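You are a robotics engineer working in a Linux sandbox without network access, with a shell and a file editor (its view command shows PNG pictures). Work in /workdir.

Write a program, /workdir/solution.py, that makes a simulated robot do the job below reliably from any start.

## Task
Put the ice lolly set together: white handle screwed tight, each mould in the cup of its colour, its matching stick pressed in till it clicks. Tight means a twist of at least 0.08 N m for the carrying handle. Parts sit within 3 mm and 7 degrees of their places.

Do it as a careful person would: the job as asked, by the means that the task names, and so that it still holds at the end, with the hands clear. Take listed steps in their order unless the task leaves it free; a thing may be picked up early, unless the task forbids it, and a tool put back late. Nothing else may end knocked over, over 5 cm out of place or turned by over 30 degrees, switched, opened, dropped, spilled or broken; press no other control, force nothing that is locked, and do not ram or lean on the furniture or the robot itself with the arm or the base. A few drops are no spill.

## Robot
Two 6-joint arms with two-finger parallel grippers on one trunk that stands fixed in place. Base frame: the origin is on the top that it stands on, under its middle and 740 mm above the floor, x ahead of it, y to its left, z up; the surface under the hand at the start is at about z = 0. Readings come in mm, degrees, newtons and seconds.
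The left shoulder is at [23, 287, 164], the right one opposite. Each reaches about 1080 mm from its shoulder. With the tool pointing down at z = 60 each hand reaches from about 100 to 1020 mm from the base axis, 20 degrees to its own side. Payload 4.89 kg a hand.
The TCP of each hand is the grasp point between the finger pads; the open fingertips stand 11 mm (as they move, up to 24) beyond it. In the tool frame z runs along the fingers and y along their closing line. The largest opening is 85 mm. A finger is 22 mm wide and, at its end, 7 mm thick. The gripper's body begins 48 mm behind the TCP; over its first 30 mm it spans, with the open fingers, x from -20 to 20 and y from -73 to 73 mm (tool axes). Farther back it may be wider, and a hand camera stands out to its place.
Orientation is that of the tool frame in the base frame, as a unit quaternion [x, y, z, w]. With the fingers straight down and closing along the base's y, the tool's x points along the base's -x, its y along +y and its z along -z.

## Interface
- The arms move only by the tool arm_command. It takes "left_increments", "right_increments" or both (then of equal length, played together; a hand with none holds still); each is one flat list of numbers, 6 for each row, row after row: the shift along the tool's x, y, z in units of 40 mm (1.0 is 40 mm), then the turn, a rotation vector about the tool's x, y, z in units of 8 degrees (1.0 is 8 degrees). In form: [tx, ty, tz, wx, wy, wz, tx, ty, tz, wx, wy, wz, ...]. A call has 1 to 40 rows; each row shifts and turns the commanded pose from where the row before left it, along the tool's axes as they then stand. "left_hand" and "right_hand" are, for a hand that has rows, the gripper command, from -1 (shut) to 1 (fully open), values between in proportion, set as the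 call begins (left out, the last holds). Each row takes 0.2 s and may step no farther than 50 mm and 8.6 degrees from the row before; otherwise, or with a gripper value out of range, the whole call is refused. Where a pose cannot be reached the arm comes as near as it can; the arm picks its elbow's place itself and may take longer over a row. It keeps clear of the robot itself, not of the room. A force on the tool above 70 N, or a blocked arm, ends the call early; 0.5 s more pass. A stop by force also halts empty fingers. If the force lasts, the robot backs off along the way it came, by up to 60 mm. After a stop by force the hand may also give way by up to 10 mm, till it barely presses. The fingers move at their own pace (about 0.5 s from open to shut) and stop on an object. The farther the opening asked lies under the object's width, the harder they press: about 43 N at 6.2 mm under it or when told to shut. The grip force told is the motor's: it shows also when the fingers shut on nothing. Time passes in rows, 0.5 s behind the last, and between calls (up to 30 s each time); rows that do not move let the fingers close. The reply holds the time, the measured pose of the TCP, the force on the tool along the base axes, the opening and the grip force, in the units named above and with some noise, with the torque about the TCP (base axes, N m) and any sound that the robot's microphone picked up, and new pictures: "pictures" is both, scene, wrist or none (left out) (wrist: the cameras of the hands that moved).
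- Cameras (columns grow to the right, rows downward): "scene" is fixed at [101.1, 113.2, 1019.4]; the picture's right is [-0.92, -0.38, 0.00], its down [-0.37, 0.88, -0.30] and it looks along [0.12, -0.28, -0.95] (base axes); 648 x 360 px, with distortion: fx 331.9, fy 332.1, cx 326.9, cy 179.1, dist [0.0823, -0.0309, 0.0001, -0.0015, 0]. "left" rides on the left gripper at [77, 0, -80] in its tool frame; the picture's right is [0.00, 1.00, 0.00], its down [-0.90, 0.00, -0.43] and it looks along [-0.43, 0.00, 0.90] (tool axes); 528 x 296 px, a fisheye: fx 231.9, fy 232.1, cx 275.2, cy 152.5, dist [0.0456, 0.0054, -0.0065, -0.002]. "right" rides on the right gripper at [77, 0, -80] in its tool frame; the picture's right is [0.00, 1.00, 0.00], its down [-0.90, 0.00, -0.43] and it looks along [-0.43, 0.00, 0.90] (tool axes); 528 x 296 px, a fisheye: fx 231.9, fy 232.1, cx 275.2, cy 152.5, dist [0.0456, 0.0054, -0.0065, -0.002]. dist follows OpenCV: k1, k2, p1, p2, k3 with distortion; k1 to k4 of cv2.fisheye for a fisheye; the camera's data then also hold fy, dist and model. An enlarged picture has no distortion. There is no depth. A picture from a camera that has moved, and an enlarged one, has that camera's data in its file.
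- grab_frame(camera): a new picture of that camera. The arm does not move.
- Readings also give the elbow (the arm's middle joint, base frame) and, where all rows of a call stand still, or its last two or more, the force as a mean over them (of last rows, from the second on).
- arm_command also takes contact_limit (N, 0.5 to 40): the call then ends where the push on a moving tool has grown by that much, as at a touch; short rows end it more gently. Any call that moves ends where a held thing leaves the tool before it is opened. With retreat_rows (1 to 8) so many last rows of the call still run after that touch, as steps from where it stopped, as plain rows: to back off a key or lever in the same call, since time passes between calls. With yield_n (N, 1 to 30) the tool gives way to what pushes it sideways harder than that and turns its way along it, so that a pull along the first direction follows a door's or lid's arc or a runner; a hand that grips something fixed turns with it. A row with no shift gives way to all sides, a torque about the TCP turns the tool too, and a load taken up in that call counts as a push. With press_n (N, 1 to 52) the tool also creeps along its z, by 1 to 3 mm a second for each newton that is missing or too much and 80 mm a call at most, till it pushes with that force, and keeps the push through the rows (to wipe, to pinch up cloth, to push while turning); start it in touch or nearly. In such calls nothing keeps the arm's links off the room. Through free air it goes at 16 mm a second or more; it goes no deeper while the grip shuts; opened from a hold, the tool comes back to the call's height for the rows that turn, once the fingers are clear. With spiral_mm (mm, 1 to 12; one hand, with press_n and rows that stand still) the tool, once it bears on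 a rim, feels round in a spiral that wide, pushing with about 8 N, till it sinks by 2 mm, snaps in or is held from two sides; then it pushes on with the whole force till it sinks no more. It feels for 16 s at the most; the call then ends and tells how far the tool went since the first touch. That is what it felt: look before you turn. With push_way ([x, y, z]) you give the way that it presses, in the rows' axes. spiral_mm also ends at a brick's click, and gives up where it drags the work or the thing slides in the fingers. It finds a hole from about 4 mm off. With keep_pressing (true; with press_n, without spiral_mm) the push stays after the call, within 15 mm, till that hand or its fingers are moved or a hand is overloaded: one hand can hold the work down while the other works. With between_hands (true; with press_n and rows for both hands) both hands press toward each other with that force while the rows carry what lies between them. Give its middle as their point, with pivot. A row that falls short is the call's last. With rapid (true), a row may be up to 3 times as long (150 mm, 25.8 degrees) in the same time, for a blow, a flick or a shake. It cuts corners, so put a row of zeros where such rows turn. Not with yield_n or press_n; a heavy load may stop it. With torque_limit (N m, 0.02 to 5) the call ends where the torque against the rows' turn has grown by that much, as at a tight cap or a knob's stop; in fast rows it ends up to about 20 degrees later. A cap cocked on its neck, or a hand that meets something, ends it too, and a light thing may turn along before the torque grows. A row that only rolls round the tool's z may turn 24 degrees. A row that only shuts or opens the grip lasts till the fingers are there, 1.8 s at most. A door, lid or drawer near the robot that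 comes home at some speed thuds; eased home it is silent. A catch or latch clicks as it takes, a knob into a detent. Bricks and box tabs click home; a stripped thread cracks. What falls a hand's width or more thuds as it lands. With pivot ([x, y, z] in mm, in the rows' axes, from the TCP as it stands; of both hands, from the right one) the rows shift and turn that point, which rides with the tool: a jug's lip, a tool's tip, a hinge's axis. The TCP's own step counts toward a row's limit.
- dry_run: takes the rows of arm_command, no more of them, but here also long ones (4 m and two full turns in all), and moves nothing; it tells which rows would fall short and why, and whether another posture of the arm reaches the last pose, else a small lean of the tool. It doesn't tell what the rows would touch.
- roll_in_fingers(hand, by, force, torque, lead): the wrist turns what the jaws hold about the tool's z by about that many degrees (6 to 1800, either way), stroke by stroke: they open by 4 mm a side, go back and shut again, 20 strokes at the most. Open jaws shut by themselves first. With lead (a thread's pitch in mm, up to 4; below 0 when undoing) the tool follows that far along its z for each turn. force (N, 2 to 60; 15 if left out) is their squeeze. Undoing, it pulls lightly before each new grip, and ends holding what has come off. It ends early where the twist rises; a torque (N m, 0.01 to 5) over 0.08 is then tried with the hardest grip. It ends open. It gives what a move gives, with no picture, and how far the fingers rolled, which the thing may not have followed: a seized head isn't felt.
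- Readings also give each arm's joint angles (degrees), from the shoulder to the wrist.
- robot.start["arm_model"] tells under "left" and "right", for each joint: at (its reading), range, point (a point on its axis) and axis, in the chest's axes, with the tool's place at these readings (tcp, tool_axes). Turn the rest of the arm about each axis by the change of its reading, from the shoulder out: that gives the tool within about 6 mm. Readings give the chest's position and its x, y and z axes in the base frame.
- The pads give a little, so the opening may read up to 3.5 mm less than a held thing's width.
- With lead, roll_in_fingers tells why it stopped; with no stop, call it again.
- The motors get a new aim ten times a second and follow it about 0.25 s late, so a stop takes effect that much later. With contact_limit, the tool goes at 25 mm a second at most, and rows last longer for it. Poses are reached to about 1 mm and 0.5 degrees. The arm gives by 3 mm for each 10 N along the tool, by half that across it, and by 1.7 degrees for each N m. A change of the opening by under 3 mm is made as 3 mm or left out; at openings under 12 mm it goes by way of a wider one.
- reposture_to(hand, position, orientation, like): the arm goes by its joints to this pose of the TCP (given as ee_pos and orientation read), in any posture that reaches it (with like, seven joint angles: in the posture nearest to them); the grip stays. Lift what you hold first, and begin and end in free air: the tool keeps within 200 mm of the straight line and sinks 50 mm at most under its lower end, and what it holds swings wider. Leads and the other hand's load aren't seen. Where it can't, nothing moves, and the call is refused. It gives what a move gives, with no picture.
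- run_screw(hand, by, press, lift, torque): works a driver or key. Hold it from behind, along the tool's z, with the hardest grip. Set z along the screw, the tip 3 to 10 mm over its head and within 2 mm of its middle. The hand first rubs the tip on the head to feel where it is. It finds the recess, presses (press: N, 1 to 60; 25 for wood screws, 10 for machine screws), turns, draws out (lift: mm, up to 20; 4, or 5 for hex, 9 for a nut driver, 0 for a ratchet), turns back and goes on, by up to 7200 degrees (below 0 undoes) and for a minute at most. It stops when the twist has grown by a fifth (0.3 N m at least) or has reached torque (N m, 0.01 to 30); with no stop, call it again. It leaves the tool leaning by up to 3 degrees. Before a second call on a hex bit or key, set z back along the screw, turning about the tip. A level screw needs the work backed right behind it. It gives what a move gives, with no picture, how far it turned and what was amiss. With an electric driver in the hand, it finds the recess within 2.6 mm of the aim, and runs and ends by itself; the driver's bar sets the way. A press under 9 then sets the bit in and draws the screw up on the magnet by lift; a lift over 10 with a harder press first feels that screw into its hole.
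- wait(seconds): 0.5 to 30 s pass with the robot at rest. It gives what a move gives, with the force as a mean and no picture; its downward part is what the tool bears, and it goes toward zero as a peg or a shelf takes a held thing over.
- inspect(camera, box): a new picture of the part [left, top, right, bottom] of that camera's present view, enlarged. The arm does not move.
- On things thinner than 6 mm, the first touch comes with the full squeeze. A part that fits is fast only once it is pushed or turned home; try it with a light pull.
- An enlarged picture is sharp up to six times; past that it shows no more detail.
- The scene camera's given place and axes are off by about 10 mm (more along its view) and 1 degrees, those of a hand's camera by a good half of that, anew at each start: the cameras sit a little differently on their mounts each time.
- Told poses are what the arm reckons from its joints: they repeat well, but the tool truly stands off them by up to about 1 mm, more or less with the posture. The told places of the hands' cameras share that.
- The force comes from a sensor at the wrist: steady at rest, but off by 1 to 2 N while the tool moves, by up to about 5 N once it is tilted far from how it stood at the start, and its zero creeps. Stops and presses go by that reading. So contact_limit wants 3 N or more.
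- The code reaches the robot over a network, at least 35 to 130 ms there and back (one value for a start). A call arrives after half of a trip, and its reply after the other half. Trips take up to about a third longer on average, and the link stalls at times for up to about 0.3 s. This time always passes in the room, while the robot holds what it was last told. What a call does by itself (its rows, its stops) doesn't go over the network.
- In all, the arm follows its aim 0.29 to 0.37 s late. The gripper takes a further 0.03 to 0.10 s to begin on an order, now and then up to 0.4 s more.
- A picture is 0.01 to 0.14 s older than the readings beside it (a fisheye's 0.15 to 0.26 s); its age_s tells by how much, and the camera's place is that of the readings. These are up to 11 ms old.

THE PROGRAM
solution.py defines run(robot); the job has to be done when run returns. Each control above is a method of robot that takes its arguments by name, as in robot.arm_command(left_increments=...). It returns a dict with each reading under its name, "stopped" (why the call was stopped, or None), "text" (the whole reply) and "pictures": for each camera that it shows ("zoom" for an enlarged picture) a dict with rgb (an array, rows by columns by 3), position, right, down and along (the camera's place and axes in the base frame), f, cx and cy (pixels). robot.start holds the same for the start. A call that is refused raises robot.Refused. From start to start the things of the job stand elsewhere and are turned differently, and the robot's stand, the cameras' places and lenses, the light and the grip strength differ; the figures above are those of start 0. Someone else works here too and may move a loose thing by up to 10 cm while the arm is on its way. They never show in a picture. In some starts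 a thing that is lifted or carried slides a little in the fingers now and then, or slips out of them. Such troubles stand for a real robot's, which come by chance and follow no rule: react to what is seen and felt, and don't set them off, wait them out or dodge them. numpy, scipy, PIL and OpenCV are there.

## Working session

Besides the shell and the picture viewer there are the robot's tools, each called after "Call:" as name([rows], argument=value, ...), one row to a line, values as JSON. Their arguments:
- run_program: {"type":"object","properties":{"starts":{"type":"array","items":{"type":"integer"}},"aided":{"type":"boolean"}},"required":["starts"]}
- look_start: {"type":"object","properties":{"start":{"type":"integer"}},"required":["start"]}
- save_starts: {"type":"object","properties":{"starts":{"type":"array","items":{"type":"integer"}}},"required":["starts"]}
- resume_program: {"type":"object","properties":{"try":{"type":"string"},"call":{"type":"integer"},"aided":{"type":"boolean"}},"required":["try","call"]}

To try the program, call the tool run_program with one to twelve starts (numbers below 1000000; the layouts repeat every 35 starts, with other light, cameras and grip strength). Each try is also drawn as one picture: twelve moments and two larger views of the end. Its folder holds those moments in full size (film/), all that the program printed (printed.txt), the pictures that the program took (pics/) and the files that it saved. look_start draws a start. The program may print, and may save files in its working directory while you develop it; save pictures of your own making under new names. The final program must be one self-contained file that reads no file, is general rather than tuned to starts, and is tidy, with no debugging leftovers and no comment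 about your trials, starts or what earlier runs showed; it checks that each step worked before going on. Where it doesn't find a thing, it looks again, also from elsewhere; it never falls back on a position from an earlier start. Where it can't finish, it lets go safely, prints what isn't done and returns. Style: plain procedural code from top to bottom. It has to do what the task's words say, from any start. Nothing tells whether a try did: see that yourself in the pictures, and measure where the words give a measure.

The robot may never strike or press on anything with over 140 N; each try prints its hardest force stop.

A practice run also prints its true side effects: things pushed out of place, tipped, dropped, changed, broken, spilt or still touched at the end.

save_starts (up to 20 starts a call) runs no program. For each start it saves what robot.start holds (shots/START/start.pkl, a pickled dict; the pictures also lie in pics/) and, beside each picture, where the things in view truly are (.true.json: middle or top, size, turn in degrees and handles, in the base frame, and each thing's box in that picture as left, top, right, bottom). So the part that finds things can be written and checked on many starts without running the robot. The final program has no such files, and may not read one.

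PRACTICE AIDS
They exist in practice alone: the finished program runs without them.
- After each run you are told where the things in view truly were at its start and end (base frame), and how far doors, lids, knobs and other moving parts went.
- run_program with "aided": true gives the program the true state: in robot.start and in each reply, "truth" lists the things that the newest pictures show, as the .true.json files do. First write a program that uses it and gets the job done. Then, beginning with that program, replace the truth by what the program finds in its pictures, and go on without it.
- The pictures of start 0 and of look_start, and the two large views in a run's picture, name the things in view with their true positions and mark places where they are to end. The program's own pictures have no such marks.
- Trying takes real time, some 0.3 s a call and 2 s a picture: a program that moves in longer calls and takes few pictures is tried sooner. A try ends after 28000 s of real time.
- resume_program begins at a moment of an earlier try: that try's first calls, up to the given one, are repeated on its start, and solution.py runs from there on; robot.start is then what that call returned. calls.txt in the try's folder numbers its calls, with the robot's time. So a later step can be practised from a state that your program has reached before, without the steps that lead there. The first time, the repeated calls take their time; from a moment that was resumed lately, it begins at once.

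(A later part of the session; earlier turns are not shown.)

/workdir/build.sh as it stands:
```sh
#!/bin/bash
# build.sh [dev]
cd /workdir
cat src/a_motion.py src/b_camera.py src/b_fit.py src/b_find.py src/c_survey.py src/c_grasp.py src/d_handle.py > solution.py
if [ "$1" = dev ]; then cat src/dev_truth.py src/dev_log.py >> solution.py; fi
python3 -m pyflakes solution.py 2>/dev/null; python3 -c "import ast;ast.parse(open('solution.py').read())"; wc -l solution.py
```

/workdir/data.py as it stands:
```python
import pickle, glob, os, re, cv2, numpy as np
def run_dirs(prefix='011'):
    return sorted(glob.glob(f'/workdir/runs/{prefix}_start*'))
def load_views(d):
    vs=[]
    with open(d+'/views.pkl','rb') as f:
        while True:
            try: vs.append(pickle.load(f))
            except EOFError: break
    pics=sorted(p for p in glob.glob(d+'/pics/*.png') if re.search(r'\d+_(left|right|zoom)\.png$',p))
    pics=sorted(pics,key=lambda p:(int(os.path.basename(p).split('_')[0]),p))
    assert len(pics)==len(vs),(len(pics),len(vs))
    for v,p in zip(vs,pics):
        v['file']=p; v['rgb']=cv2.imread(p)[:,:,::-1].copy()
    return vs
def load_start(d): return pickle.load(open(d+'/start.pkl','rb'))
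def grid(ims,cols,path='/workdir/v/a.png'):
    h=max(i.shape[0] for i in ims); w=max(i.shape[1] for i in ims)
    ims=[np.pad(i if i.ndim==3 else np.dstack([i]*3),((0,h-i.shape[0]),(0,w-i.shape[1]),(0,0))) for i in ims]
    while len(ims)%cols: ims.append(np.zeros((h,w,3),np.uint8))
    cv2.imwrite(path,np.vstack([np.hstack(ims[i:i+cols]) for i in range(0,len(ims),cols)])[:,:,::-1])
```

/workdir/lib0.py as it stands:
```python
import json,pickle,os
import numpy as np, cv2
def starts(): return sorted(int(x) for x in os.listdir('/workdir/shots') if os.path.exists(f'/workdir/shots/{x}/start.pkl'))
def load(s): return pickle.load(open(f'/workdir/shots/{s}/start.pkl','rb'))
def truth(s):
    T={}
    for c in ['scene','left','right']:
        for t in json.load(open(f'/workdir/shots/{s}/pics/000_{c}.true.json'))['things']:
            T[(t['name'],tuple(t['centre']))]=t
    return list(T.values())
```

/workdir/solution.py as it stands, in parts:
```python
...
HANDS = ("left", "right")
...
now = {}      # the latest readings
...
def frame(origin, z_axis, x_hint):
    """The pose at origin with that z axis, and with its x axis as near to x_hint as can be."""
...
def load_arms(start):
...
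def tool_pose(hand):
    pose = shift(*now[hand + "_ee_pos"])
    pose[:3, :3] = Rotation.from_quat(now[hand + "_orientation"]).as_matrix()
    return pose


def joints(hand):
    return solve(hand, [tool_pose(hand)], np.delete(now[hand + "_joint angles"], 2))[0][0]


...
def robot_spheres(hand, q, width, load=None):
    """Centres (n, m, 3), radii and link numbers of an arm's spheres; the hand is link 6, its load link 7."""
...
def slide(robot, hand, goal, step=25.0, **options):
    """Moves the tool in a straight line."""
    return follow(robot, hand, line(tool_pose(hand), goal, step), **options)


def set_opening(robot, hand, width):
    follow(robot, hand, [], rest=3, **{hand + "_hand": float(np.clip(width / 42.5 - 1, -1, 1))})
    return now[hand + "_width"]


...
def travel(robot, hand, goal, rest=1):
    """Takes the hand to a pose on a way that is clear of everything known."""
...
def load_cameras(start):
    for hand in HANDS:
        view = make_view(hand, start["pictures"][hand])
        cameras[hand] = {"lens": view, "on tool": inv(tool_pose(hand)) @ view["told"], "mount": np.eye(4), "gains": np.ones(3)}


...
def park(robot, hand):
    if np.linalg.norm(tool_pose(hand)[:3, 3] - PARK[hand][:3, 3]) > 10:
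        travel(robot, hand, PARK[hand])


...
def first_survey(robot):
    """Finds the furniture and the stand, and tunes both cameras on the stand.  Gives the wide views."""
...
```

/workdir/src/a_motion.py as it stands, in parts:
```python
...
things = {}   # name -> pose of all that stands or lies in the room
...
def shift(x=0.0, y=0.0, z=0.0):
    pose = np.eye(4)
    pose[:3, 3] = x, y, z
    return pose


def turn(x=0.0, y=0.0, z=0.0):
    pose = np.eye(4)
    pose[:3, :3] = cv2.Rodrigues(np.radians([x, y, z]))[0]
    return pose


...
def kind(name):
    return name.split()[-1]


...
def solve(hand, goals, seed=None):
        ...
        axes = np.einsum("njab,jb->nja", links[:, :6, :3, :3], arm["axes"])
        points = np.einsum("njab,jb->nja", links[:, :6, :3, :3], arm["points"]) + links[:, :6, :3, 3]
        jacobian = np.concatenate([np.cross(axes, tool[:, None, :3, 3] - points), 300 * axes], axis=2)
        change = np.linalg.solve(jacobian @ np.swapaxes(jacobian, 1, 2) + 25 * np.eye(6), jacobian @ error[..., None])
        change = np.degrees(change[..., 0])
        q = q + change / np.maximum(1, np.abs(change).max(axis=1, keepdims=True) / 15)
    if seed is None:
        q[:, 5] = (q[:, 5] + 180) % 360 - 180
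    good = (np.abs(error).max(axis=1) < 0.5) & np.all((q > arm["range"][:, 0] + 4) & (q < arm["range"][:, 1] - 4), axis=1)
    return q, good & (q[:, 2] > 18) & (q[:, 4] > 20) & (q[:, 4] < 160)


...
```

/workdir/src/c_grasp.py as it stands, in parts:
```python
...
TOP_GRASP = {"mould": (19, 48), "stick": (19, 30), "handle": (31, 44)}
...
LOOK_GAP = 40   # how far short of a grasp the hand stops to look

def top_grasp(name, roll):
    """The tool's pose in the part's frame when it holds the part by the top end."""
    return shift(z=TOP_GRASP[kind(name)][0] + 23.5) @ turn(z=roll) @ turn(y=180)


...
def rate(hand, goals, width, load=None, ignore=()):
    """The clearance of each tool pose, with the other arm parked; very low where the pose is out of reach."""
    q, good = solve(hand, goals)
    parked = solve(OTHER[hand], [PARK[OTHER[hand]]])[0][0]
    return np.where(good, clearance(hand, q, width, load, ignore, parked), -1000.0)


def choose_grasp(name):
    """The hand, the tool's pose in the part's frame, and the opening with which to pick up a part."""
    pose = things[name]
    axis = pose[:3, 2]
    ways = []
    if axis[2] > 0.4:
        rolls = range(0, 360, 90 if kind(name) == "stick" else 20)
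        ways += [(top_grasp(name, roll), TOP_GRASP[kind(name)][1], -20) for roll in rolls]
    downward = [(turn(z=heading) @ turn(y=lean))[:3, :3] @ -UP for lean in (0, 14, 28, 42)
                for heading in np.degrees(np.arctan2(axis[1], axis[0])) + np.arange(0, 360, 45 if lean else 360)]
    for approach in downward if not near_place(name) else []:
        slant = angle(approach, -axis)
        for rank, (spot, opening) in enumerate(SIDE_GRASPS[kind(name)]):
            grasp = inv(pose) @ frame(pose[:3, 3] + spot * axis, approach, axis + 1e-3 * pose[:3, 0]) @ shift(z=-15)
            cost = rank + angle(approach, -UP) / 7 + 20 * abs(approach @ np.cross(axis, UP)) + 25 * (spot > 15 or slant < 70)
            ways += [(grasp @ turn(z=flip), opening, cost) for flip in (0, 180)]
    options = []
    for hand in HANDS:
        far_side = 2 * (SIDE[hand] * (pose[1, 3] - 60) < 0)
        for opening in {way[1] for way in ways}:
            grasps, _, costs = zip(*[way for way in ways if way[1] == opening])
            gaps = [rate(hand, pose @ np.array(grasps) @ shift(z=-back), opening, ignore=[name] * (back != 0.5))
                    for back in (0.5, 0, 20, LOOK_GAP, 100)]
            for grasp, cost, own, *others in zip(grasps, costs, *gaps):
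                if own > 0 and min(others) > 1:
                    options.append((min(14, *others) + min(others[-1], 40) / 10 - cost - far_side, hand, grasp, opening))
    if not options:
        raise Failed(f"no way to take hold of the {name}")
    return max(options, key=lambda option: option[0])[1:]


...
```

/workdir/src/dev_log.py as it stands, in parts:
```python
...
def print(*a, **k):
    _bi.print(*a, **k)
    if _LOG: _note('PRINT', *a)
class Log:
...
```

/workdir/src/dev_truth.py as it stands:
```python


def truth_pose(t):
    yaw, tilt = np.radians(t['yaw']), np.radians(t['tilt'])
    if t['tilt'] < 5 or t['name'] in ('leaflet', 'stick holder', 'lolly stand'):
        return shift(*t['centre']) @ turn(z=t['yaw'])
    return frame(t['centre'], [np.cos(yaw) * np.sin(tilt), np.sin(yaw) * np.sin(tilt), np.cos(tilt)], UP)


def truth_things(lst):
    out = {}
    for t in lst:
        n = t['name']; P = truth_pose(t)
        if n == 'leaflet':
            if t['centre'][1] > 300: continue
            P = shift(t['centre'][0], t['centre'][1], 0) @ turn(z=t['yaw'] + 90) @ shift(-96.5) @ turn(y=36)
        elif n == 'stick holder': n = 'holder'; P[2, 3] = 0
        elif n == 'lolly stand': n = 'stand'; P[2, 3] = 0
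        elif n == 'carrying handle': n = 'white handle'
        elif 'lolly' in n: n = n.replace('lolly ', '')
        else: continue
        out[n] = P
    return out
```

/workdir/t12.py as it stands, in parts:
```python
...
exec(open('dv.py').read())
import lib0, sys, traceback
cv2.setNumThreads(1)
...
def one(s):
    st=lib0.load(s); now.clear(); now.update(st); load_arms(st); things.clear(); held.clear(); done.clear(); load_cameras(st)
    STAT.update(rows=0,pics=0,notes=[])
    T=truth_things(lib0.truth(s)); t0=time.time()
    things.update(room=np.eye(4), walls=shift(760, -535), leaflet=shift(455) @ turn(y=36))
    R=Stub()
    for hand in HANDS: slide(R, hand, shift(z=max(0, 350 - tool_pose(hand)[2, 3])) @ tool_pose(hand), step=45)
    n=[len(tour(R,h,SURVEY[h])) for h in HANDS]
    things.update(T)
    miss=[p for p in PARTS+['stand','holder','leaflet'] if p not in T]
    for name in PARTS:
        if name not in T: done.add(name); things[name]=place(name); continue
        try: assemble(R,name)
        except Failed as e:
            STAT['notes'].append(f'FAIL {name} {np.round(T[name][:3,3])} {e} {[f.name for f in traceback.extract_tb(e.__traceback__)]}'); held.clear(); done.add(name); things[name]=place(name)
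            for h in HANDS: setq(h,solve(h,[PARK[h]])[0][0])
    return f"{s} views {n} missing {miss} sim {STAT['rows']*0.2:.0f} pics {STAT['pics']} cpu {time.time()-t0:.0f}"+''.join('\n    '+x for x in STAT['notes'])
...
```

```bash
cd /workdir && python3 - <<'EOF'
s=open('src/a_motion.py').read()
s=s.replace("""    good = (np.abs(error).max(axis=1) < 0.5) & np.all((q > arm["range"][:, 0] + 4) & (q < arm["range"][:, 1] - 4), axis=1)
    return q, good & (q[:, 2] > 18) & (q[:, 4] > 20) & (q[:, 4] < 160)""","""    inside = np.all((q > arm["range"][:, 0] + 2) & (q < arm["range"][:, 1] - 2), axis=1)
    return q, inside & (np.abs(error).max(axis=1) < 0.5) & (q[:, 2] > 18) & (np.abs(q[:, 4] - 90) < 70)""")
open('src/a_motion.py','w').write(s)
s=open('src/c_grasp.py').read()
s=s.replace('''def top_grasp(name, roll):
    """The tool's pose in the part's frame when it holds the part by the top end."""
    return shift(z=TOP_GRASP[kind(name)][0] + 23.5) @ turn(z=roll) @ turn(y=180)''','''def top_grasp(name, roll, lean=0):
    """The tool's pose in the part's frame when it holds the part by the top end."""
    return shift(z=TOP_GRASP[kind(name)][0] + 11.5) @ turn(z=roll) @ turn(y=180 + lean) @ shift(z=-12)''')
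s=s.replace('''        ways += [(top_grasp(name, roll), TOP_GRASP[kind(name)][1], -20) for roll in rolls]''','''        leans = (0,) if kind(name) == "handle" else (0, -10, 10, -20, 20)
        ways += [(top_grasp(name, roll, lean), TOP_GRASP[kind(name)][1], abs(lean) / 2 - 25) for roll in rolls for lean in leans]''')
old=s[s.index("            gaps = [rate(hand, pose @ np.array(grasps) @ shift(z=-back)"):s.index("    if not options:")]
new='''            goals = pose @ np.array(grasps)
            own = rate(hand, goals, opening)
            near, far = (np.min([rate(hand, goals @ shift(z=-back), opening, ignore=[name]) for back in backs], axis=0)
                         for backs in ((0, 20, LOOK_GAP), (100,)))
            scores = np.minimum(np.minimum(near, far), 14) + np.minimum(far, 40) / 10 - costs - far_side
            options += [(scores[i], hand, grasps[i], opening) for i in np.flatnonzero((own > 0) & (near > 1) & (far > 1))]
'''
s=s.replace(old,new)
open('src/c_grasp.py','w').write(s)
s=open('t12.py').read()
s=s.replace("    things.update(T)\n","    things.update(T); things['walls']=shift(760,min(-540,json.load(open('edges.json'))[str(s)])-10)\n").replace("import lib0,","import json, lib0,")
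open('t12.py','w').write(s)
EOF
OMP_NUM_THREADS=1 OPENBLAS_NUM_THREADS=1 timeout 570 python3 t12.py > t12.out; cut -c1-260 t12.out
```

```text
0 views [4, 4] missing [] sim 628 pics 81 cpu 26
1 views [4, 4] missing ['holder'] sim 581 pics 78 cpu 22
2 views [4, 4] missing [] sim 538 pics 73 cpu 26
      route right [ 57. -14. 145. 105. 100. 160.] [  82. -219.   62.] [('walls', 7.9, 2), ('holder', 35.5, 6)] -> [ 47.  25. 108. 160.  67. 143.] [340. 217. 128.] [('self3', 43.3, 0), ('white handle', 80.6, 5)]
         direct [15, 22, 27, 24, 21, 20, 20, 18, 18, 8, 3, -5, -19, -15, -21, -23, -23, -16, -20, -13, -13, -12, -12, -7, 4, 18, 30, 35, 39, 43, 43, 43, 43, 43, 43] [('blue mould', -23.4, 7), ('purple mould', -16.0, 7)]
    FAIL blue stick [  84. -207.   23.] no clear way for the right hand ['one', 'assemble', 'hand_over', 'travel']
3 views [4, 4] missing [] sim 613 pics 81 cpu 24
5 views [4, 4] missing [] sim 623 pics 81 cpu 25
6 views [4, 4] missing ['holder'] sim 523 pics 70 cpu 23
      route right [ 31. -18. 136.  90.  87.   5.] [ 148. -196.  126.] [('walls', 5.9, 2), ('self3', 43.3, 0)] -> [ 31.  19. 131. 196.  40. 143.] [340. 120. 189.] [('white handle', 32.0, 6), ('green stick', 40.8, 6)]
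         direct [10, 13, 17, 21, 25, 29, 33, 37, 36, 26, 10, -7, -21, -21, -12, -22, -14, -13, -12, -12, -8, 2, 13, 25, 37, 36, 32] [('blue mould', -22.5, 7), ('blue stick', -10.2, 7)]
    FAIL purple stick [ 118. -210.   24.] no clear way for the right hand ['one', 'assemble', 'hand_over', 'travel']
7 views [4, 4] missing ['holder'] sim 585 pics 78 cpu 24
8 views [4, 4] missing [] sim 532 pics 71 cpu 23
    FAIL orange stick [442. 110.  24.] no room to set the orange stick in ['one', 'assemble', 'set_in', 'aim', 'choose_roll']
      route right [  48.  -12.  137.  102.  107. -157.] [ 169. -203.  104.] [('walls', 6.1, 2), ('holder', 33.8, 6)] -> [ 33.  17. 128. 187.  44. -39.] [340. 129. 191.] [('self3', 43.4, 0), ('white handle', 46.1, 6)]
         direct [11, 17, 17, 11, 6, -7, -13, -13, -14, -14, -20, -15, -11, -22, -14, -10, -14, -10, -10, -4, -3, 5, 15, 26, 38, 43, 43, 43] [('green mould', -22.1, 7), ('white handle', -9.5, 6)]
    FAIL pink stick [ 154. -222.   24.] no clear way for the right hand ['one', 'assemble', 'hand_over', 'travel']
9 views [4, 4] missing [] sim 616 pics 81 cpu 25
10 views [4, 4] missing [] sim 535 pics 72 cpu 24
    FAIL white handle [276. 211.  16.] no room to set the white handle in ['one', 'assemble', 'set_in', 'aim', 'choose_roll']
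    FAIL purple mould [ 447. -133.   41.] no room to set the purple mould in ['one', 'assemble', 'set_in', 'aim', 'choose_roll']
      route right [  14.  -43.  150.   94.   85. -115.] [ 146. -238.  100.] [('walls', 5.8, 2), ('self', 12.0, 0)] -> [ 36.  19. 127. 176.  56. 136.] [340. 120. 120.] [('self3', 43.4, 0), ('white handle', 67.4, 5)]
         direct [5, 4, 4, 4, 5, 6, 7, 9, 11, 13, 16, 19, 7, -3, -1, 0, 5, 5, 7, 12, 22, 37, 43, 43, 43, 43, 43, 43, 43, 43, 43, 43] [('green mould', -3.0, 7), ('yellow mould', 13.4, 7)]
    FAIL yellow stick [ 162. -265.   24.] no clear way for the right hand ['one', 'assemble', 'hand_over', 'travel']
11 views [4, 4] missing [] sim 593 pics 78 cpu 26
12 views [4, 4] missing ['holder'] sim 527 pics 73 cpu 24
      route right [ 49. -13. 136.  95.  88.   4.] [  88. -169.  104.] [('walls', 6.1, 2), ('self3', 43.4, 0)] -> [ 32.  20. 130. 196.  40. 144.] [340. 127. 191.] [('self3', 43.4, 0), ('white handle', 85.4, 6)]
         direct [11, 17, 22, 27, 31, 32, 21, 10, -4, -11, -16, -14, -12, -19, -18, -14, -12, -16, -12, -12, -7, 4, 17, 30, 43, 43, 43, 43, 43] [('blue mould', -19.0, 7), ('white handle', -6.9, 6)]
    FAIL yellow stick [  70. -187.   24.] no clear way for the right hand ['one', 'assemble', 'hand_over', 'travel']
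13 views [4, 4] missing ['yellow mould'] sim 557 pics 72 cpu 24
      route left [  13.  -49.  147.   87.   97. -166.] [151. 294. 131.] [('self', 2.0, 0), ('self3', 43.3, 0)] -> [  1. -10. 149. 140.  39.  92.] [340.  94. 135.] [('orange mould', 33.5, 7), ('self3', 43.3, 0)]
         direct [8, 16, 24, 30, 36, 29, 23, 17, 12, 8, 7, 6, 5, 5, 1, 0, 0, 0, 0, 1, 4, 9, 17, 27, 33, 29, 25, 23, 21, 19, 19, 19, 19, 20, 22, 24, 27, 30, 33] [('pink mould', -0.5, 7), ('self3', 43.3, 0)]
    FAIL white handle [153. 297.  16.] no clear way for the left hand ['one', 'assemble', 'hand_over', 'travel']
14 views [4, 4] missing [] sim 545 pics 76 cpu 23
      route right [-28. -29. 138.  81.  90.  -1.] [ 243. -367.  146.] [('self', 11.8, 0), ('self3', 43.4, 0)] -> [ 31.  19. 131. 196.  40. 143.] [340. 120. 189.] [('self3', 43.4, 0), ('white handle', 43.4, 6)]
         direct [28, 30, 25, 21, 17, 14, 12, 10, 8, 7, 7, 7, 7, 8, 10, 16, 22, 28, 37, 43, 43, 43, 43, 43, 43, 43, 43, 43, 43, 43, 43, 43, 43, 43, 43, 43, 43, 43, 43, 43, 43, 43, 43] [('holder', 6.6, 7), ('self3', 43.3, 0)]
    FAIL green stick [ 213. -352.   24.] no clear way for the right hand ['one', 'assemble', 'hand_over', 'travel']
15 views [4, 4] missing [] sim 504 pics 71 cpu 21
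      route right [  40.   -5.  117.  112.   90. -140.] [300. -45. 200.] [('self3', 43.3, 0), ('white handle', 44.5, 6)] -> [  14.  -42.  144.   88.   89. -127.] [ 162. -252.  142.] [('walls', 6.1, 2), ('self', 40.2, 0)]
         direct [41, 34, 27, 21, 16, 10, 6, 2, -1, -3, -5, -6, -6, -6, -4, -2, 2, 6] [('walls', -6.3, 2), ('self3', 43.3, 0)]
    FAIL green stick [ 119. -246.   24.] no clear way for the right hand ['one', 'assemble', 'pick_up', 'travel']
16 views [4, 4] missing [] sim 569 pics 75 cpu 22
    unreach right [420. -97. 192.] [ -2.  -5. 137. 128.  33. 176.] ['assemble', 'hand_over', 'slide']
    unreach right [420. -80. 181.] [  0.  -2. 137. 136.  33. 181.] ['assemble', 'hand_over', 'slide']
    unreach right [420. -80. 181.] [  0.  -2. 137. 136.  33. 181.] ['assemble', 'hand_over', 'slide']
    unreach right [420. -75. 178.] [  1.  -1. 137. 138.  33. 182.] ['assemble', 'hand_over', 'slide']
    unreach right [420. -71. 175.] [  2.  -0. 138. 140.  33. 183.] ['assemble', 'hand_over', 'slide']
    unreach right [420. -67. 173.] [  2.   1. 138. 142.  33. 184.] ['assemble', 'hand_over', 'slide']
    unreach right [420. -63. 170.] [  3.   2. 138. 144.  33. 186.] ['assemble', 'hand_over', 'slide']
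    unreach right [420. -59. 167.] [  4.   3. 138. 146.  33. 187.] ['assemble', 'hand_over', 'slide']
    unreach right [420. -54. 165.] [  4.   3. 138. 148.  33. 188.] ['assemble', 'hand_over', 'slide']
    unreach right [420. -50. 162.] [  5.   4. 138. 150.  33. 189.] ['assemble', 'hand_over', 'slide']
    unreach right [420. -46. 159.] [  6.   5. 138. 152.  33. 190.] ['assemble', 'hand_over', 'slide']
    unreach right [417. -43. 158.] [  7.   5. 137. 151.  34. 184.] ['set_in', 'aim', 'travel']
    unreach right [414. -40. 157.] [  7.   5. 136. 150.  36. 177.] ['set_in', 'aim', 'travel']
17 views [4, 4] missing ['holder'] sim 591 pics 78 cpu 24
18 views [4, 4] missing [] sim 589 pics 78 cpu 22
19 views [4, 4] missing [] sim 506 pics 70 cpu 22
      route right [ 58. -10. 140. 104. 102.  19.] [ 101. -194.   74.] [('holder', 2.0, 7), ('walls', 8.2, 2)] -> [ 46.  26. 111. 166.  64. -37.] [340. 215. 129.] [('self3', 43.3, 0), ('blue mould', 44.1, 6)]
         direct [-2, -6, 1, 0, 5, 11, 5, -5, -1, 7, 9, 15, 20, 14, 5, 4, 5, 13, 17, 16, 17, 21, 29, 32, 33, 36, 41, 38, 38, 40, 43, 43, 43] [('holder', -6.4, 7), ('walls', 21.5, 2)]
    FAIL orange stick [ 115. -189.   24.] no clear way for the right hand ['one', 'assemble', 'hand_over', 'travel']
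20 views [4, 4] missing ['holder'] sim 564 pics 76 cpu 23
      route right [ 53. -11. 133.  97. 103. 154.] [ 140. -180.  116.] [('walls', 5.9, 2), ('self3', 43.1, 0)] -> [ 39.  19. 117. 187.  46. -29.] [340. 200. 259.] [('self3', 43.4, 0), ('other', 57.4, 0)]
         direct [11, 16, 21, 26, 31, 35, 40, 36, 23, 19, 8, -8, -15, -15, -15, -15, -15, -15, -11, 5, 17, 27, 32, 40, 43, 43, 43, 43, 43, 43, 43, 43, 43, 43, 43] [('blue mould', -15.5, 7), ('purple mould', 11.4, 7)]
    FAIL green stick [ 135. -213.   24.] no clear way for the right hand ['one', 'assemble', 'hand_over', 'travel']
21 views [4, 4] missing ['holder'] sim 560 pics 76 cpu 23
      route right [ 40. -17. 143. 100. 102. 156.] [ 146. -241.   84.] [('walls', 8.4, 2), ('green stick', 13.1, 7)] -> [ 31.  26. 118. 177.  49. 133.] [420. 138. 122.] [('self3', 43.3, 0), ('orange mould', 61.1, 6)]
         direct [4, 6, 4, 2, 12, 16, 22, 28, 27, 15, 7, 4, 1, -13, -13, -16, -16, -10, -9, -15, -21, -15, -17, -16, -8, 6, 21, 30, 39, 43, 43, 43] [('orange mould', -21.3, 7), ('white handle', -16.5, 6)]
    FAIL yellow stick [ 151. -230.   24.] no clear way for the right hand ['one', 'assemble', 'hand_over', 'travel']
22 views [4, 4] missing [] sim 567 pics 78 cpu 24
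23 views [4, 4] missing [] sim 582 pics 78 cpu 23
24 views [4, 4] missing [] sim 582 pics 81 cpu 25
25 views [4, 4] missing [] sim 509 pics 73 cpu 22
      route right [  1. -32. 140.  79.  92.  -4.] [ 179. -293.  146.] [('self', 0.2, 0), ('self3', 43.3, 0)] -> [ 31.  19. 131. 196.  40. 143.] [340. 120. 189.] [('self3', 43.3, 0), ('white handle', 67.7, 6)]
         direct [15, 32, 39, 29, 20, 13, -2, -6, -8, -2, 7, 7, 7, 9, 13, 20, 24, 19, 17, 22, 32, 42, 43, 43, 43, 43, 43, 43, 43, 43, 43, 43, 43, 43, 43] [('blue stick', -7.7, 7), ('holder', 8.7, 7)]
    FAIL yellow stick [ 146. -297.   24.] no clear way for the right hand ['one', 'assemble', 'hand_over', 'travel']
26 views [4, 4] missing ['pink mould', 'orange stick', 'purple stick'] sim 470 pics 63 cpu 20
27 views [4, 4] missing ['blue mould'] sim 510 pics 69 cpu 23
      route right [ 40. -14. 136.  94.  89.   2.] [ 127. -184.  106.] [('walls', 7.3, 2), ('holder', 38.7, 7)] -> [  6.  -0. 135. 139.  55. -83.] [ 420. -109.  123.] [('self3', 43.4, 0), ('holder', 52.7, 7)]
         direct [13, 18, 23, 27, 32, 30, 27, 15, 1, -10, -11, -10, -8, -5, -3, 4, 8, 18, 25, 35, 43, 43] [('yellow stick', -10.8, 7), ('yellow mould', -5.1, 7)]
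    FAIL blue stick [ 143. -172.   24.] no clear way for the right hand ['one', 'assemble', 'hand_over', 'travel']
28 views [4, 4] missing [] sim 611 pics 81 cpu 24
29 views [4, 4] missing [] sim 509 pics 73 cpu 23
      route right [ 44. -13. 137. 100. 104.  27.] [ 169. -209.  102.] [('walls', 8.6, 2), ('holder', 34.1, 6)] -> [  6.  22. 117.  92.  26.  41.] [433. -27. 122.] [('self3', 43.3, 0), ('holder', 56.2, 6)]
         direct [22, 26, 23, 19, 15, 12, 13, 7, -3, -11, -14, -14, -15, -11, -9, -12, -4, -4, -12, 2, 19, 33, 43, 43, 43] [('yellow stick', -14.7, 6), ('purple mould', -10.1, 7)]
    FAIL blue stick [ 151. -226.   23.] no clear way for the right hand ['one', 'assemble', 'hand_over', 'travel']
30 views [4, 4] missing [] sim 575 pics 79 cpu 26
      route right [ 63. -12. 122. 101.  93. -15.] [107. -62. 188.] [('walls', 10.5, 2), ('room', 33.9, 6)] -> [  39.   -1.  117.  126.   92. -167.] [359. -18. 192.] [('white handle', 27.0, 7), ('blue mould', 32.2, 7)]
         direct [15, 20, 24, 29, 33, 38, 40, 28, 18, 10, 7, 7, 7, 5, -1, -1, 5, 15, 27] [('white handle', -1.1, 7), ('yellow mould', 10.3, 7)]
    FAIL purple mould [106. -68.  41.] no clear way for the right hand ['one', 'assemble', 'set_in', 'aim', 'travel']
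31 views [4, 4] missing ['white handle', 'pink stick', 'blue stick'] sim 438 pics 60 cpu 17
32 views [4, 4] missing ['holder'] sim 594 pics 78 cpu 25
33 views [4, 4] missing [] sim 559 pics 76 cpu 23
    FAIL green mould [458.  24.  41.] no room to set the green mould in ['one', 'assemble', 'set_in', 'aim', 'choose_roll']
34 views [4, 4] missing ['green stick', 'purple stick', 'holder'] sim 498 pics 67 cpu 18
39 views [4, 4] missing [] sim 597 pics 78 cpu 21
```

```bash
cd /workdir && cat > src/exp4.py <<'EOF'


def run(robot):
    robot = Log(robot)
    now.update(robot.start)
    load_arms(robot.start)
    load_cameras(robot.start)
    things.update(room=np.eye(4), walls=shift(760, -535), leaflet=shift(455) @ turn(y=36))
    for hand in HANDS:
        slide(robot, hand, shift(z=max(0, 350 - tool_pose(hand)[2, 3])) @ tool_pose(hand), step=45)
    first_survey(robot)
    edge = things['walls'][1, 3]
    print('edge', edge)
    set_opening(robot, 'right', 0)
    park(robot, 'left')
    goal = frame([450, -505, 330], [0, -0.7, -0.7], [0, 0.7, -0.7])
    travel(robot, 'right', goal)
    stopped = slide(robot, 'right', shift(y=edge - 90 + 505) @ goal, step=6, contact_limit=4)
    c, r, link = robot_spheres('right', joints('right')[None], 0)
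    k = (c[0, :, 1] - r).argmin()
    print(stopped, now['right_ee_pos'], now['right_wrist_force'], 'outermost', c[0, k, 1] - r[k], link[k], 'gap', edge - (c[0, k, 1] - r[k]))
    slide(robot, 'right', goal)
EOF
./build.sh dev && cat src/exp4.py >> solution.py
```

```text
1348 solution.py
```

Call:
run_program(starts=[0,106,107,108,110,111], aided=true)

```text
start 0: the program crashed; ended at 44 s after 20 calls; force stops 0; side effects: none; picture: runs/012_start0/film.png
truly, at the start (base frame, mm): lolly stand middle [277.0, -111.0, 19.0], turned -87.0 degrees; yellow lolly mould middle [343.0, 61.0, 41.0], turned -66.0 degrees; green lolly mould middle [125.0, -188.0, 41.0], turned -98.0 degrees; orange lolly mould middle [303.0, 170.0, 41.0], turned 74.0 degrees; pink lolly mould middle [148.0, 122.0, 41.0], turned 82.0 degrees; blue lolly mould middle [140.0, -70.0, 41.0], turned -138.0 degrees; purple lolly mould middle [484.0, 144.0, 41.0], turned -77.0 degrees; carrying handle middle [440.0, 30.0, 16.0], turned 50.0 degrees; yellow lolly stick middle [474.0, -272.0, 24.0], turned 23.0 degrees; green lolly stick middle [147.0, -256.0, 24.0], turned 178.0 degrees; orange lolly stick middle [399.0, -465.0, 24.0], turned 100.0 degrees; pink lolly stick middle [246.0, -461.0, 24.0], turned 168.0 degrees; blue lolly stick middle [466.0, -128.0, 24.0], turned -102.0 degrees; purple lolly stick middle [486.0, -368.0, 24.0], turned 2.0 degrees; leaflet middle [613.0, -135.0, 133.0], turned -90.0 degrees; stick holder middle [314.0, -350.0, 31.0], turned -90.0 degrees
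truly, at the end (base frame, mm): lolly stand middle [277.0, -111.0, 19.0], turned -87.0 degrees; yellow lolly mould middle [343.0, 61.0, 41.0], turned -66.0 degrees; green lolly mould middle [125.0, -188.0, 41.0], turned -98.0 degrees; orange lolly mould middle [303.0, 170.0, 41.0], turned 74.0 degrees; pink lolly mould middle [148.0, 122.0, 41.0], turned 82.0 degrees; blue lolly mould middle [140.0, -70.0, 41.0], turned -138.0 degrees; purple lolly mould middle [484.0, 144.0, 41.0], turned -77.0 degrees; carrying handle middle [440.0, 30.0, 16.0], turned 50.0 degrees; yellow lolly stick middle [474.0, -272.0, 24.0], turned 23.0 degrees; green lolly stick middle [147.0, -256.0, 24.0], turned 178.0 degrees; orange lolly stick middle [399.0, -465.0, 24.0], turned 100.0 degrees; pink lolly stick middle [246.0, -461.0, 24.0], turned 168.0 degrees; blue lolly stick middle [466.0, -128.0, 24.0], turned -102.0 degrees; purple lolly stick middle [486.0, -368.0, 24.0], turned 2.0 degrees; small lemon half middle [350.0, 260.0, 18.0], turned -90.0 degrees; pulp strainer middle [405.0, 375.0, 15.0], turned -90.0 degrees
Traceback (most recent call last):
  File "solution.py", line 1359, in run
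    first_survey(robot)
    ~~~~~~~~~~~~^^^^^^^
  File "solution.py", line 772, in first_survey
    things["stand"] = scan_for_stand(views)
                      ~~~~~~~~~~~~~~^^^^^^^
  File "solution.py", line 634, in scan_for_stand
    return scan(views, pattern, range(0, 360, 8))[0]
           ~~~~^^^^^^^^^^^^^^^^^^^^^^^^^^^^^^^^^^
  File "solution.py", line 619, in scan
    maps = {(colour, z): cv2.blur(evidence(views, colour, np.dstack([x, y, 0 * x + z])), (3, 3))
                                  ~~~~~~~~^^^^^^^^^^^^^^^^^^^^^^^^^^^^^^^^^^^^^^^^^^^^^
  File "solution.py", line 609, in evidence
    view["votes", colour] = np.select([tint(view, colour) > 0, tint(view, "table") > 0], [1, -1], -0.25).astype(np.float32)
                                       ~~~~^^^^^^^^^^^^^^
  File "solution.py", line 437, in tint
    view["smooth"] = cv2.GaussianBlur(rgb, (0, 0), 0.5 if view["dist"] else 1.0)
                                                          ~~~~^^^^^^^^
ValueError: The truth value of an array with more than one element is ambiguous. Use a.any() or a.all()

start 106: the program crashed; ended at 43 s after 20 calls; force stops 0; side effects: none; picture: runs/012_start106/film.png
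truly, at the start (base frame, mm): lolly stand middle [308.0, -11.0, 19.0], turned -89.0 degrees; yellow lolly mould middle [224.0, 141.0, 41.0], turned 49.0 degrees; green lolly mould middle [482.0, 306.0, 41.0], turned 98.0 degrees; orange lolly mould middle [326.0, 298.0, 41.0], turned 159.0 degrees; pink lolly mould middle [317.0, 129.0, 41.0], turned 123.0 degrees; blue lolly mould middle [351.0, 224.0, 41.0], turned -103.0 degrees; purple lolly mould middle [131.0, 200.0, 41.0], turned -159.0 degrees; carrying handle middle [455.0, 180.0, 16.0], turned -121.0 degrees; yellow lolly stick middle [456.0, -9.0, 24.0], turned -101.0 degrees; green lolly stick middle [146.0, -245.0, 24.0], turned 140.0 degrees; orange lolly stick middle [450.0, -207.0, 23.0], turned -132.0 degrees; pink lolly stick middle [137.0, -157.0, 24.0], turned -170.0 degrees; blue lolly stick middle [139.0, -11.0, 23.0], turned -120.0 degrees; purple lolly stick middle [238.0, -164.0, 57.0], turned -90.0 degrees; leaflet middle [617.0, 23.0, 133.0], turned -91.0 degrees; stick holder middle [310.0, -200.0, 31.0], turned -90.0 degrees
truly, at the end (base frame, mm): lolly stand middle [308.0, -11.0, 19.0], turned -89.0 degrees; yellow lolly mould middle [224.0, 141.0, 41.0], turned 49.0 degrees; green lolly mould middle [482.0, 306.0, 41.0], turned 98.0 degrees; orange lolly mould middle [326.0, 298.0, 41.0], turned 159.0 degrees; pink lolly mould middle [317.0, 129.0, 41.0], turned 123.0 degrees; blue lolly mould middle [351.0, 224.0, 41.0], turned -103.0 degrees; purple lolly mould middle [131.0, 200.0, 41.0], turned -159.0 degrees; carrying handle middle [455.0, 180.0, 16.0], turned -121.0 degrees; yellow lolly stick middle [456.0, -9.0, 24.0], turned -101.0 degrees; green lolly stick middle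 [146.0, -245.0, 24.0], turned 140.0 degrees; orange lolly stick middle [450.0, -207.0, 23.0], turned -132.0 degrees; pink lolly stick middle [137.0, -157.0, 24.0], turned -170.0 degrees; blue lolly stick middle [139.0, -11.0, 23.0], turned -120.0 degrees; purple lolly stick middle [238.0, -164.0, 57.0], turned -90.0 degrees; stick holder middle [310.0, -200.0, 31.0], turned -90.0 degrees; small lemon half middle [350.0, 410.0, 18.0], turned -90.0 degrees
Traceback (most recent call last):
  File "solution.py", line 1359, in run
    first_survey(robot)
    ~~~~~~~~~~~~^^^^^^^
  File "solution.py", line 772, in first_survey
    things["stand"] = scan_for_stand(views)
                      ~~~~~~~~~~~~~~^^^^^^^
  File "solution.py", line 634, in scan_for_stand
    return scan(views, pattern, range(0, 360, 8))[0]
           ~~~~^^^^^^^^^^^^^^^^^^^^^^^^^^^^^^^^^^
  File "solution.py", line 619, in scan
    maps = {(colour, z): cv2.blur(evidence(views, colour, np.dstack([x, y, 0 * x + z])), (3, 3))
                                  ~~~~~~~~^^^^^^^^^^^^^^^^^^^^^^^^^^^^^^^^^^^^^^^^^^^^^
  File "solution.py", line 609, in evidence
    view["votes", colour] = np.select([tint(view, colour) > 0, tint(view, "table") > 0], [1, -1], -0.25).astype(np.float32)
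                                       ~~~~^^^^^^^^^^^^^^
  File "solution.py", line 437, in tint
    view["smooth"] = cv2.GaussianBlur(rgb, (0, 0), 0.5 if view["dist"] else 1.0)
                                                          ~~~~^^^^^^^^
ValueError: The truth value of an array with more than one element is ambiguous. Use a.any() or a.all()

start 107: the program crashed; ended at 44 s after 20 calls; force stops 0; side effects: none; picture: runs/012_start107/film.png
truly, at the start (base frame, mm): lolly stand middle [240.0, 0.0, 19.0], turned -97.0 degrees; yellow lolly mould middle [168.0, 181.0, 41.0], turned -137.0 degrees; green lolly mould middle [367.0, 307.0, 41.0], turned 135.0 degrees; orange lolly mould middle [95.0, 74.0, 41.0], turned -55.0 degrees; pink lolly mould middle [251.0, 240.0, 41.0], turned -88.0 degrees; blue lolly mould middle [182.0, 301.0, 41.0], turned 122.0 degrees; purple lolly mould middle [386.0, 189.0, 41.0], turned 67.0 degrees; carrying handle middle [303.0, 176.0, 16.0], turned 34.0 degrees; yellow lolly stick middle [332.0, -164.0, 57.0], turned -90.0 degrees; green lolly stick middle [231.0, -328.0, 24.0], turned -77.0 degrees; orange lolly stick middle [328.0, -318.0, 24.0], turned 99.0 degrees; pink lolly stick middle [420.0, -176.0, 21.0], turned 108.0 degrees; blue lolly stick middle [84.0, -207.0, 23.0], turned 80.0 degrees; purple lolly stick middle [418.0, -29.0, 23.0], turned 105.0 degrees; leaflet middle [559.0, 15.0, 133.0], turned -90.0 degrees; stick holder middle [260.0, -200.0, 31.0], turned -90.0 degrees
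truly, at the end (base frame, mm): lolly stand middle [240.0, 0.0, 19.0], turned -97.0 degrees; yellow lolly mould middle [168.0, 181.0, 41.0], turned -137.0 degrees; green lolly mould middle [367.0, 307.0, 41.0], turned 135.0 degrees; orange lolly mould middle [95.0, 74.0, 41.0], turned -55.0 degrees; pink lolly mould middle [251.0, 240.0, 41.0], turned -88.0 degrees; blue lolly mould middle [182.0, 301.0, 41.0], turned 122.0 degrees; purple lolly mould middle [386.0, 189.0, 41.0], turned 67.0 degrees; carrying handle middle [303.0, 176.0, 16.0], turned 34.0 degrees; yellow lolly stick middle [332.0, -164.0, 57.0], turned -90.0 degrees; green lolly stick middle [231.0, -328.0, 24.0], turned -77.0 degrees; orange lolly stick middle [328.0, -318.0, 24.0], turned 99.0 degrees; pink lolly stick middle [420.0, -176.0, 21.0], turned 108.0 degrees; blue lolly stick middle [84.0, -207.0, 23.0], turned 80.0 degrees; purple lolly stick middle [418.0, -29.0, 23.0], turned 105.0 degrees; stick holder middle [260.0, -200.0, 31.0], turned -90.0 degrees; leaflet middle [559.0, 15.0, 133.0], turned -90.0 degrees
Traceback (most recent call last):
  File "solution.py", line 1359, in run
    first_survey(robot)
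    ~~~~~~~~~~~~^^^^^^^
  File "solution.py", line 772, in first_survey
    things["stand"] = scan_for_stand(views)
                      ~~~~~~~~~~~~~~^^^^^^^
  File "solution.py", line 634, in scan_for_stand
    return scan(views, pattern, range(0, 360, 8))[0]
           ~~~~^^^^^^^^^^^^^^^^^^^^^^^^^^^^^^^^^^
  File "solution.py", line 619, in scan
    maps = {(colour, z): cv2.blur(evidence(views, colour, np.dstack([x, y, 0 * x + z])), (3, 3))
                                  ~~~~~~~~^^^^^^^^^^^^^^^^^^^^^^^^^^^^^^^^^^^^^^^^^^^^^
  File "solution.py", line 609, in evidence
    view["votes", colour] = np.select([tint(view, colour) > 0, tint(view, "table") > 0], [1, -1], -0.25).astype(np.float32)
                                       ~~~~^^^^^^^^^^^^^^
  File "solution.py", line 437, in tint
    view["smooth"] = cv2.GaussianBlur(rgb, (0, 0), 0.5 if view["dist"] else 1.0)
                                                          ~~~~^^^^^^^^
ValueError: The truth value of an array with more than one element is ambiguous. Use a.any() or a.all()

start 108: the program crashed; ended at 42 s after 20 calls; force stops 0; side effects: none; picture: runs/012_start108/film.png
truly, at the start (base frame, mm): lolly stand middle [300.0, 15.0, 19.0], turned -90.0 degrees; yellow lolly mould middle [233.0, 202.0, 41.0], turned -41.0 degrees; green lolly mould middle [230.0, 353.0, 41.0], turned 45.0 degrees; orange lolly mould middle [89.0, 192.0, 41.0], turned 29.0 degrees; pink lolly mould middle [320.0, 187.0, 41.0], turned 113.0 degrees; blue lolly mould middle [423.0, 47.0, 41.0], turned 86.0 degrees; purple lolly mould middle [427.0, -49.0, 41.0], turned 108.0 degrees; carrying handle middle [409.0, 203.0, 16.0], turned -70.0 degrees; yellow lolly stick middle [457.0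, -166.0, 24.0], turned -75.0 degrees; green lolly stick middle [149.0, -29.0, 23.0], turned 108.0 degrees; orange lolly stick middle [165.0, 74.0, 24.0], turned 55.0 degrees; pink lolly stick middle [471.0, -300.0, 24.0], turned -49.0 degrees; blue lolly stick middle [213.0, -344.0, 24.0], turned -64.0 degrees; purple lolly stick middle [149.0, -148.0, 23.0], turned -83.0 degrees; stick holder middle [310.0, -200.0, 31.0], turned -90.0 degrees; leaflet middle [614.0, 18.0, 133.0], turned -90.0 degrees
truly, at the end (base frame, mm): lolly stand middle [300.0, 15.0, 19.0], turned -90.0 degrees; yellow lolly mould middle [233.0, 202.0, 41.0], turned -41.0 degrees; green lolly mould middle [230.0, 353.0, 41.0], turned 45.0 degrees; orange lolly mould middle [89.0, 192.0, 41.0], turned 29.0 degrees; pink lolly mould middle [320.0, 187.0, 41.0], turned 113.0 degrees; blue lolly mould middle [423.0, 47.0, 41.0], turned 86.0 degrees; purple lolly mould middle [427.0, -49.0, 41.0], turned 108.0 degrees; carrying handle middle [409.0, 203.0, 16.0], turned -70.0 degrees; yellow lolly stick middle [457.0, -166.0, 24.0], turned -75.0 degrees; green lolly stick middle [149.0, -29.0, 23.0], turned 108.0 degrees; orange lolly stick middle [165.0, 74.0, 24.0], turned 55.0 degrees; pink lolly stick middle [471.0, -300.0, 24.0], turned -49.0 degrees; blue lolly stick middle [213.0, -344.0, 24.0], turned -64.0 degrees; purple lolly stick middle [149.0, -148.0, 23.0], turned -83.0 degrees; stick holder middle [310.0, -200.0, 31.0], turned -90.0 degrees; small lemon half middle [350.0, 410.0, 18.0], turned -90.0 degrees
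Traceback (most recent call last):
  File "solution.py", line 1359, in run
    first_survey(robot)
    ~~~~~~~~~~~~^^^^^^^
  File "solution.py", line 772, in first_survey
    things["stand"] = scan_for_stand(views)
                      ~~~~~~~~~~~~~~^^^^^^^
  File "solution.py", line 634, in scan_for_stand
    return scan(views, pattern, range(0, 360, 8))[0]
           ~~~~^^^^^^^^^^^^^^^^^^^^^^^^^^^^^^^^^^
  File "solution.py", line 619, in scan
    maps = {(colour, z): cv2.blur(evidence(views, colour, np.dstack([x, y, 0 * x + z])), (3, 3))
                                  ~~~~~~~~^^^^^^^^^^^^^^^^^^^^^^^^^^^^^^^^^^^^^^^^^^^^^
  File "solution.py", line 609, in evidence
    view["votes", colour] = np.select([tint(view, colour) > 0, tint(view, "table") > 0], [1, -1], -0.25).astype(np.float32)
                                       ~~~~^^^^^^^^^^^^^^
  File "solution.py", line 437, in tint
    view["smooth"] = cv2.GaussianBlur(rgb, (0, 0), 0.5 if view["dist"] else 1.0)
                                                          ~~~~^^^^^^^^
ValueError: The truth value of an array with more than one element is ambiguous. Use a.any() or a.all()

start 110: the program crashed; ended at 43 s after 20 calls; force stops 0; side effects: none; picture: runs/012_start110/film.png
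truly, at the start (base frame, mm): lolly stand middle [300.0, -35.0, 19.0], turned -90.0 degrees; yellow lolly mould middle [450.0, -19.0, 41.0], turned 10.0 degrees; green lolly mould middle [143.0, 165.0, 41.0], turned -103.0 degrees; orange lolly mould middle [172.0, 316.0, 41.0], turned 104.0 degrees; pink lolly mould middle [129.0, -88.0, 41.0], turned 100.0 degrees; blue lolly mould middle [156.0, 22.0, 41.0], turned -103.0 degrees; purple lolly mould middle [390.0, 190.0, 41.0], turned -165.0 degrees; carrying handle middle [309.0, 120.0, 16.0], turned -12.0 degrees; yellow lolly stick middle [318.0, -370.0, 24.0], turned -169.0 degrees; green lolly stick middle [259.0, -357.0, 24.0], turned -2.0 degrees; orange lolly stick middle [467.0, -266.0, 23.0], turned -133.0 degrees; pink lolly stick middle [470.0, -347.0, 24.0], turned -62.0 degrees; blue lolly stick middle [440.0, -143.0, 23.0], turned -43.0 degrees; purple lolly stick middle [144.0, -266.0, 24.0], turned -38.0 degrees; leaflet middle [613.0, -46.0, 133.0], turned -91.0 degrees; small lemon half middle [350.0, 360.0, 18.0], turned -90.0 degrees
truly, at the end (base frame, mm): lolly stand middle [300.0, -35.0, 19.0], turned -90.0 degrees; yellow lolly mould middle [450.0, -19.0, 41.0], turned 10.0 degrees; green lolly mould middle [143.0, 165.0, 41.0], turned -103.0 degrees; orange lolly mould middle [172.0, 316.0, 41.0], turned 104.0 degrees; pink lolly mould middle [129.0, -88.0, 41.0], turned 100.0 degrees; blue lolly mould middle [156.0, 22.0, 41.0], turned -103.0 degrees; purple lolly mould middle [390.0, 190.0, 41.0], turned -165.0 degrees; carrying handle middle [309.0, 120.0, 16.0], turned -12.0 degrees; yellow lolly stick middle [318.0, -370.0, 24.0], turned -169.0 degrees; green lolly stick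 middle [259.0, -357.0, 24.0], turned -2.0 degrees; orange lolly stick middle [467.0, -266.0, 23.0], turned -133.0 degrees; pink lolly stick middle [470.0, -347.0, 24.0], turned -62.0 degrees; blue lolly stick middle [440.0, -143.0, 23.0], turned -43.0 degrees; purple lolly stick middle [144.0, -266.0, 24.0], turned -38.0 degrees; stick holder middle [310.0, -250.0, 31.0], turned -90.0 degrees; small lemon half middle [350.0, 360.0, 18.0], turned -90.0 degrees
Traceback (most recent call last):
  File "solution.py", line 1359, in run
    first_survey(robot)
    ~~~~~~~~~~~~^^^^^^^
  File "solution.py", line 772, in first_survey
    things["stand"] = scan_for_stand(views)
                      ~~~~~~~~~~~~~~^^^^^^^
  File "solution.py", line 634, in scan_for_stand
    return scan(views, pattern, range(0, 360, 8))[0]
           ~~~~^^^^^^^^^^^^^^^^^^^^^^^^^^^^^^^^^^
  File "solution.py", line 619, in scan
    maps = {(colour, z): cv2.blur(evidence(views, colour, np.dstack([x, y, 0 * x + z])), (3, 3))
                                  ~~~~~~~~^^^^^^^^^^^^^^^^^^^^^^^^^^^^^^^^^^^^^^^^^^^^^
  File "solution.py", line 609, in evidence
    view["votes", colour] = np.select([tint(view, colour) > 0, tint(view, "table") > 0], [1, -1], -0.25).astype(np.float32)
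                                       ~~~~^^^^^^^^^^^^^^
  File "solution.py", line 437, in tint
    view["smooth"] = cv2.GaussianBlur(rgb, (0, 0), 0.5 if view["dist"] else 1.0)
                                                          ~~~~^^^^^^^^
ValueError: The truth value of an array with more than one element is ambiguous. Use a.any() or a.all()

start 111: the program crashed; ended at 45 s after 20 calls; force stops 0; side effects: none; picture: runs/012_start111/film.png
truly, at the start (base frame, mm): lolly stand middle [300.0, 15.0, 19.0], turned -90.0 degrees; yellow lolly mould middle [433.0, 273.0, 41.0], turned 180.0 degrees; green lolly mould middle [428.0, 23.0, 41.0], turned 177.0 degrees; orange lolly mould middle [249.0, 357.0, 41.0], turned 103.0 degrees; pink lolly mould middle [243.0, 157.0, 41.0], turned -161.0 degrees; blue lolly mould middle [170.0, 103.0, 41.0], turned 24.0 degrees; purple lolly mould middle [335.0, 217.0, 41.0], turned -67.0 degrees; carrying handle middle [437.0, 109.0, 16.0], turned 33.0 degrees; yellow lolly stick middle [364.0, -154.0, 57.0], turned -96.0 degrees; green lolly stick middle [342.0, -290.0, 24.0], turned 121.0 degrees; orange lolly stick middle [229.0, -324.0, 23.0], turned 61.0 degrees; pink lolly stick middle [357.0, -226.0, 57.0], turned -96.0 degrees; blue lolly stick middle [167.0, -38.0, 23.0], turned -120.0 degrees; purple lolly stick middle [118.0, -210.0, 24.0], turned -155.0 degrees; leaflet middle [609.0, 15.0, 133.0], turned -90.0 degrees; leaflet middle [609.0, 675.0, 133.0], turned -90.0 degrees
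truly, at the end (base frame, mm): lolly stand middle [300.0, 15.0, 19.0], turned -90.0 degrees; yellow lolly mould middle [433.0, 273.0, 41.0], turned 180.0 degrees; green lolly mould middle [428.0, 23.0, 41.0], turned 177.0 degrees; orange lolly mould middle [249.0, 357.0, 41.0], turned 103.0 degrees; pink lolly mould middle [243.0, 157.0, 41.0], turned -161.0 degrees; blue lolly mould middle [170.0, 103.0, 41.0], turned 24.0 degrees; purple lolly mould middle [335.0, 217.0, 41.0], turned -67.0 degrees; carrying handle middle [437.0, 109.0, 16.0], turned 33.0 degrees; yellow lolly stick middle [364.0, -154.0, 57.0], turned -96.0 degrees; green lolly stick middle [342.0, -290.0, 24.0], turned 121.0 degrees; orange lolly stick middle [229.0, -324.0, 23.0], turned 61.0 degrees; pink lolly stick middle [357.0, -226.0, 57.0], turned -96.0 degrees; blue lolly stick middle [167.0, -38.0, 23.0], turned -120.0 degrees; purple lolly stick middle [118.0, -210.0, 24.0], turned -155.0 degrees; stick holder middle [289.0, -183.0, 31.0], turned -96.0 degrees; small lemon half middle [350.0, 410.0, 18.0], turned -90.0 degrees
Traceback (most recent call last):
  File "solution.py", line 1359, in run
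    first_survey(robot)
    ~~~~~~~~~~~~^^^^^^^
  File "solution.py", line 772, in first_survey
    things["stand"] = scan_for_stand(views)
                      ~~~~~~~~~~~~~~^^^^^^^
  File "solution.py", line 634, in scan_for_stand
    return scan(views, pattern, range(0, 360, 8))[0]
           ~~~~^^^^^^^^^^^^^^^^^^^^^^^^^^^^^^^^^^
  File "solution.py", line 619, in scan
    maps = {(colour, z): cv2.blur(evidence(views, colour, np.dstack([x, y, 0 * x + z])), (3, 3))
                                  ~~~~~~~~^^^^^^^^^^^^^^^^^^^^^^^^^^^^^^^^^^^^^^^^^^^^^
  File "solution.py", line 609, in evidence
    view["votes", colour] = np.select([tint(view, colour) > 0, tint(view, "table") > 0], [1, -1], -0.25).astype(np.float32)
                                       ~~~~^^^^^^^^^^^^^^
  File "solution.py", line 437, in tint
    view["smooth"] = cv2.GaussianBlur(rgb, (0, 0), 0.5 if view["dist"] else 1.0)
                                                          ~~~~^^^^^^^^
ValueError: The truth value of an array with more than one element is ambiguous. Use a.any() or a.all()
```

```bash
cd /workdir && sed -i 's/0.5 if view\["dist"\] else 1.0/1.0 if view["dist"] is None else 0.5/' src/b_camera.py && sed -i "/if v\['dist'\] is not None: v\['dist'\]=list/d" dv.py && ./build.sh dev && cat src/exp4.py >> solution.py
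```

```text
1348 solution.py
```

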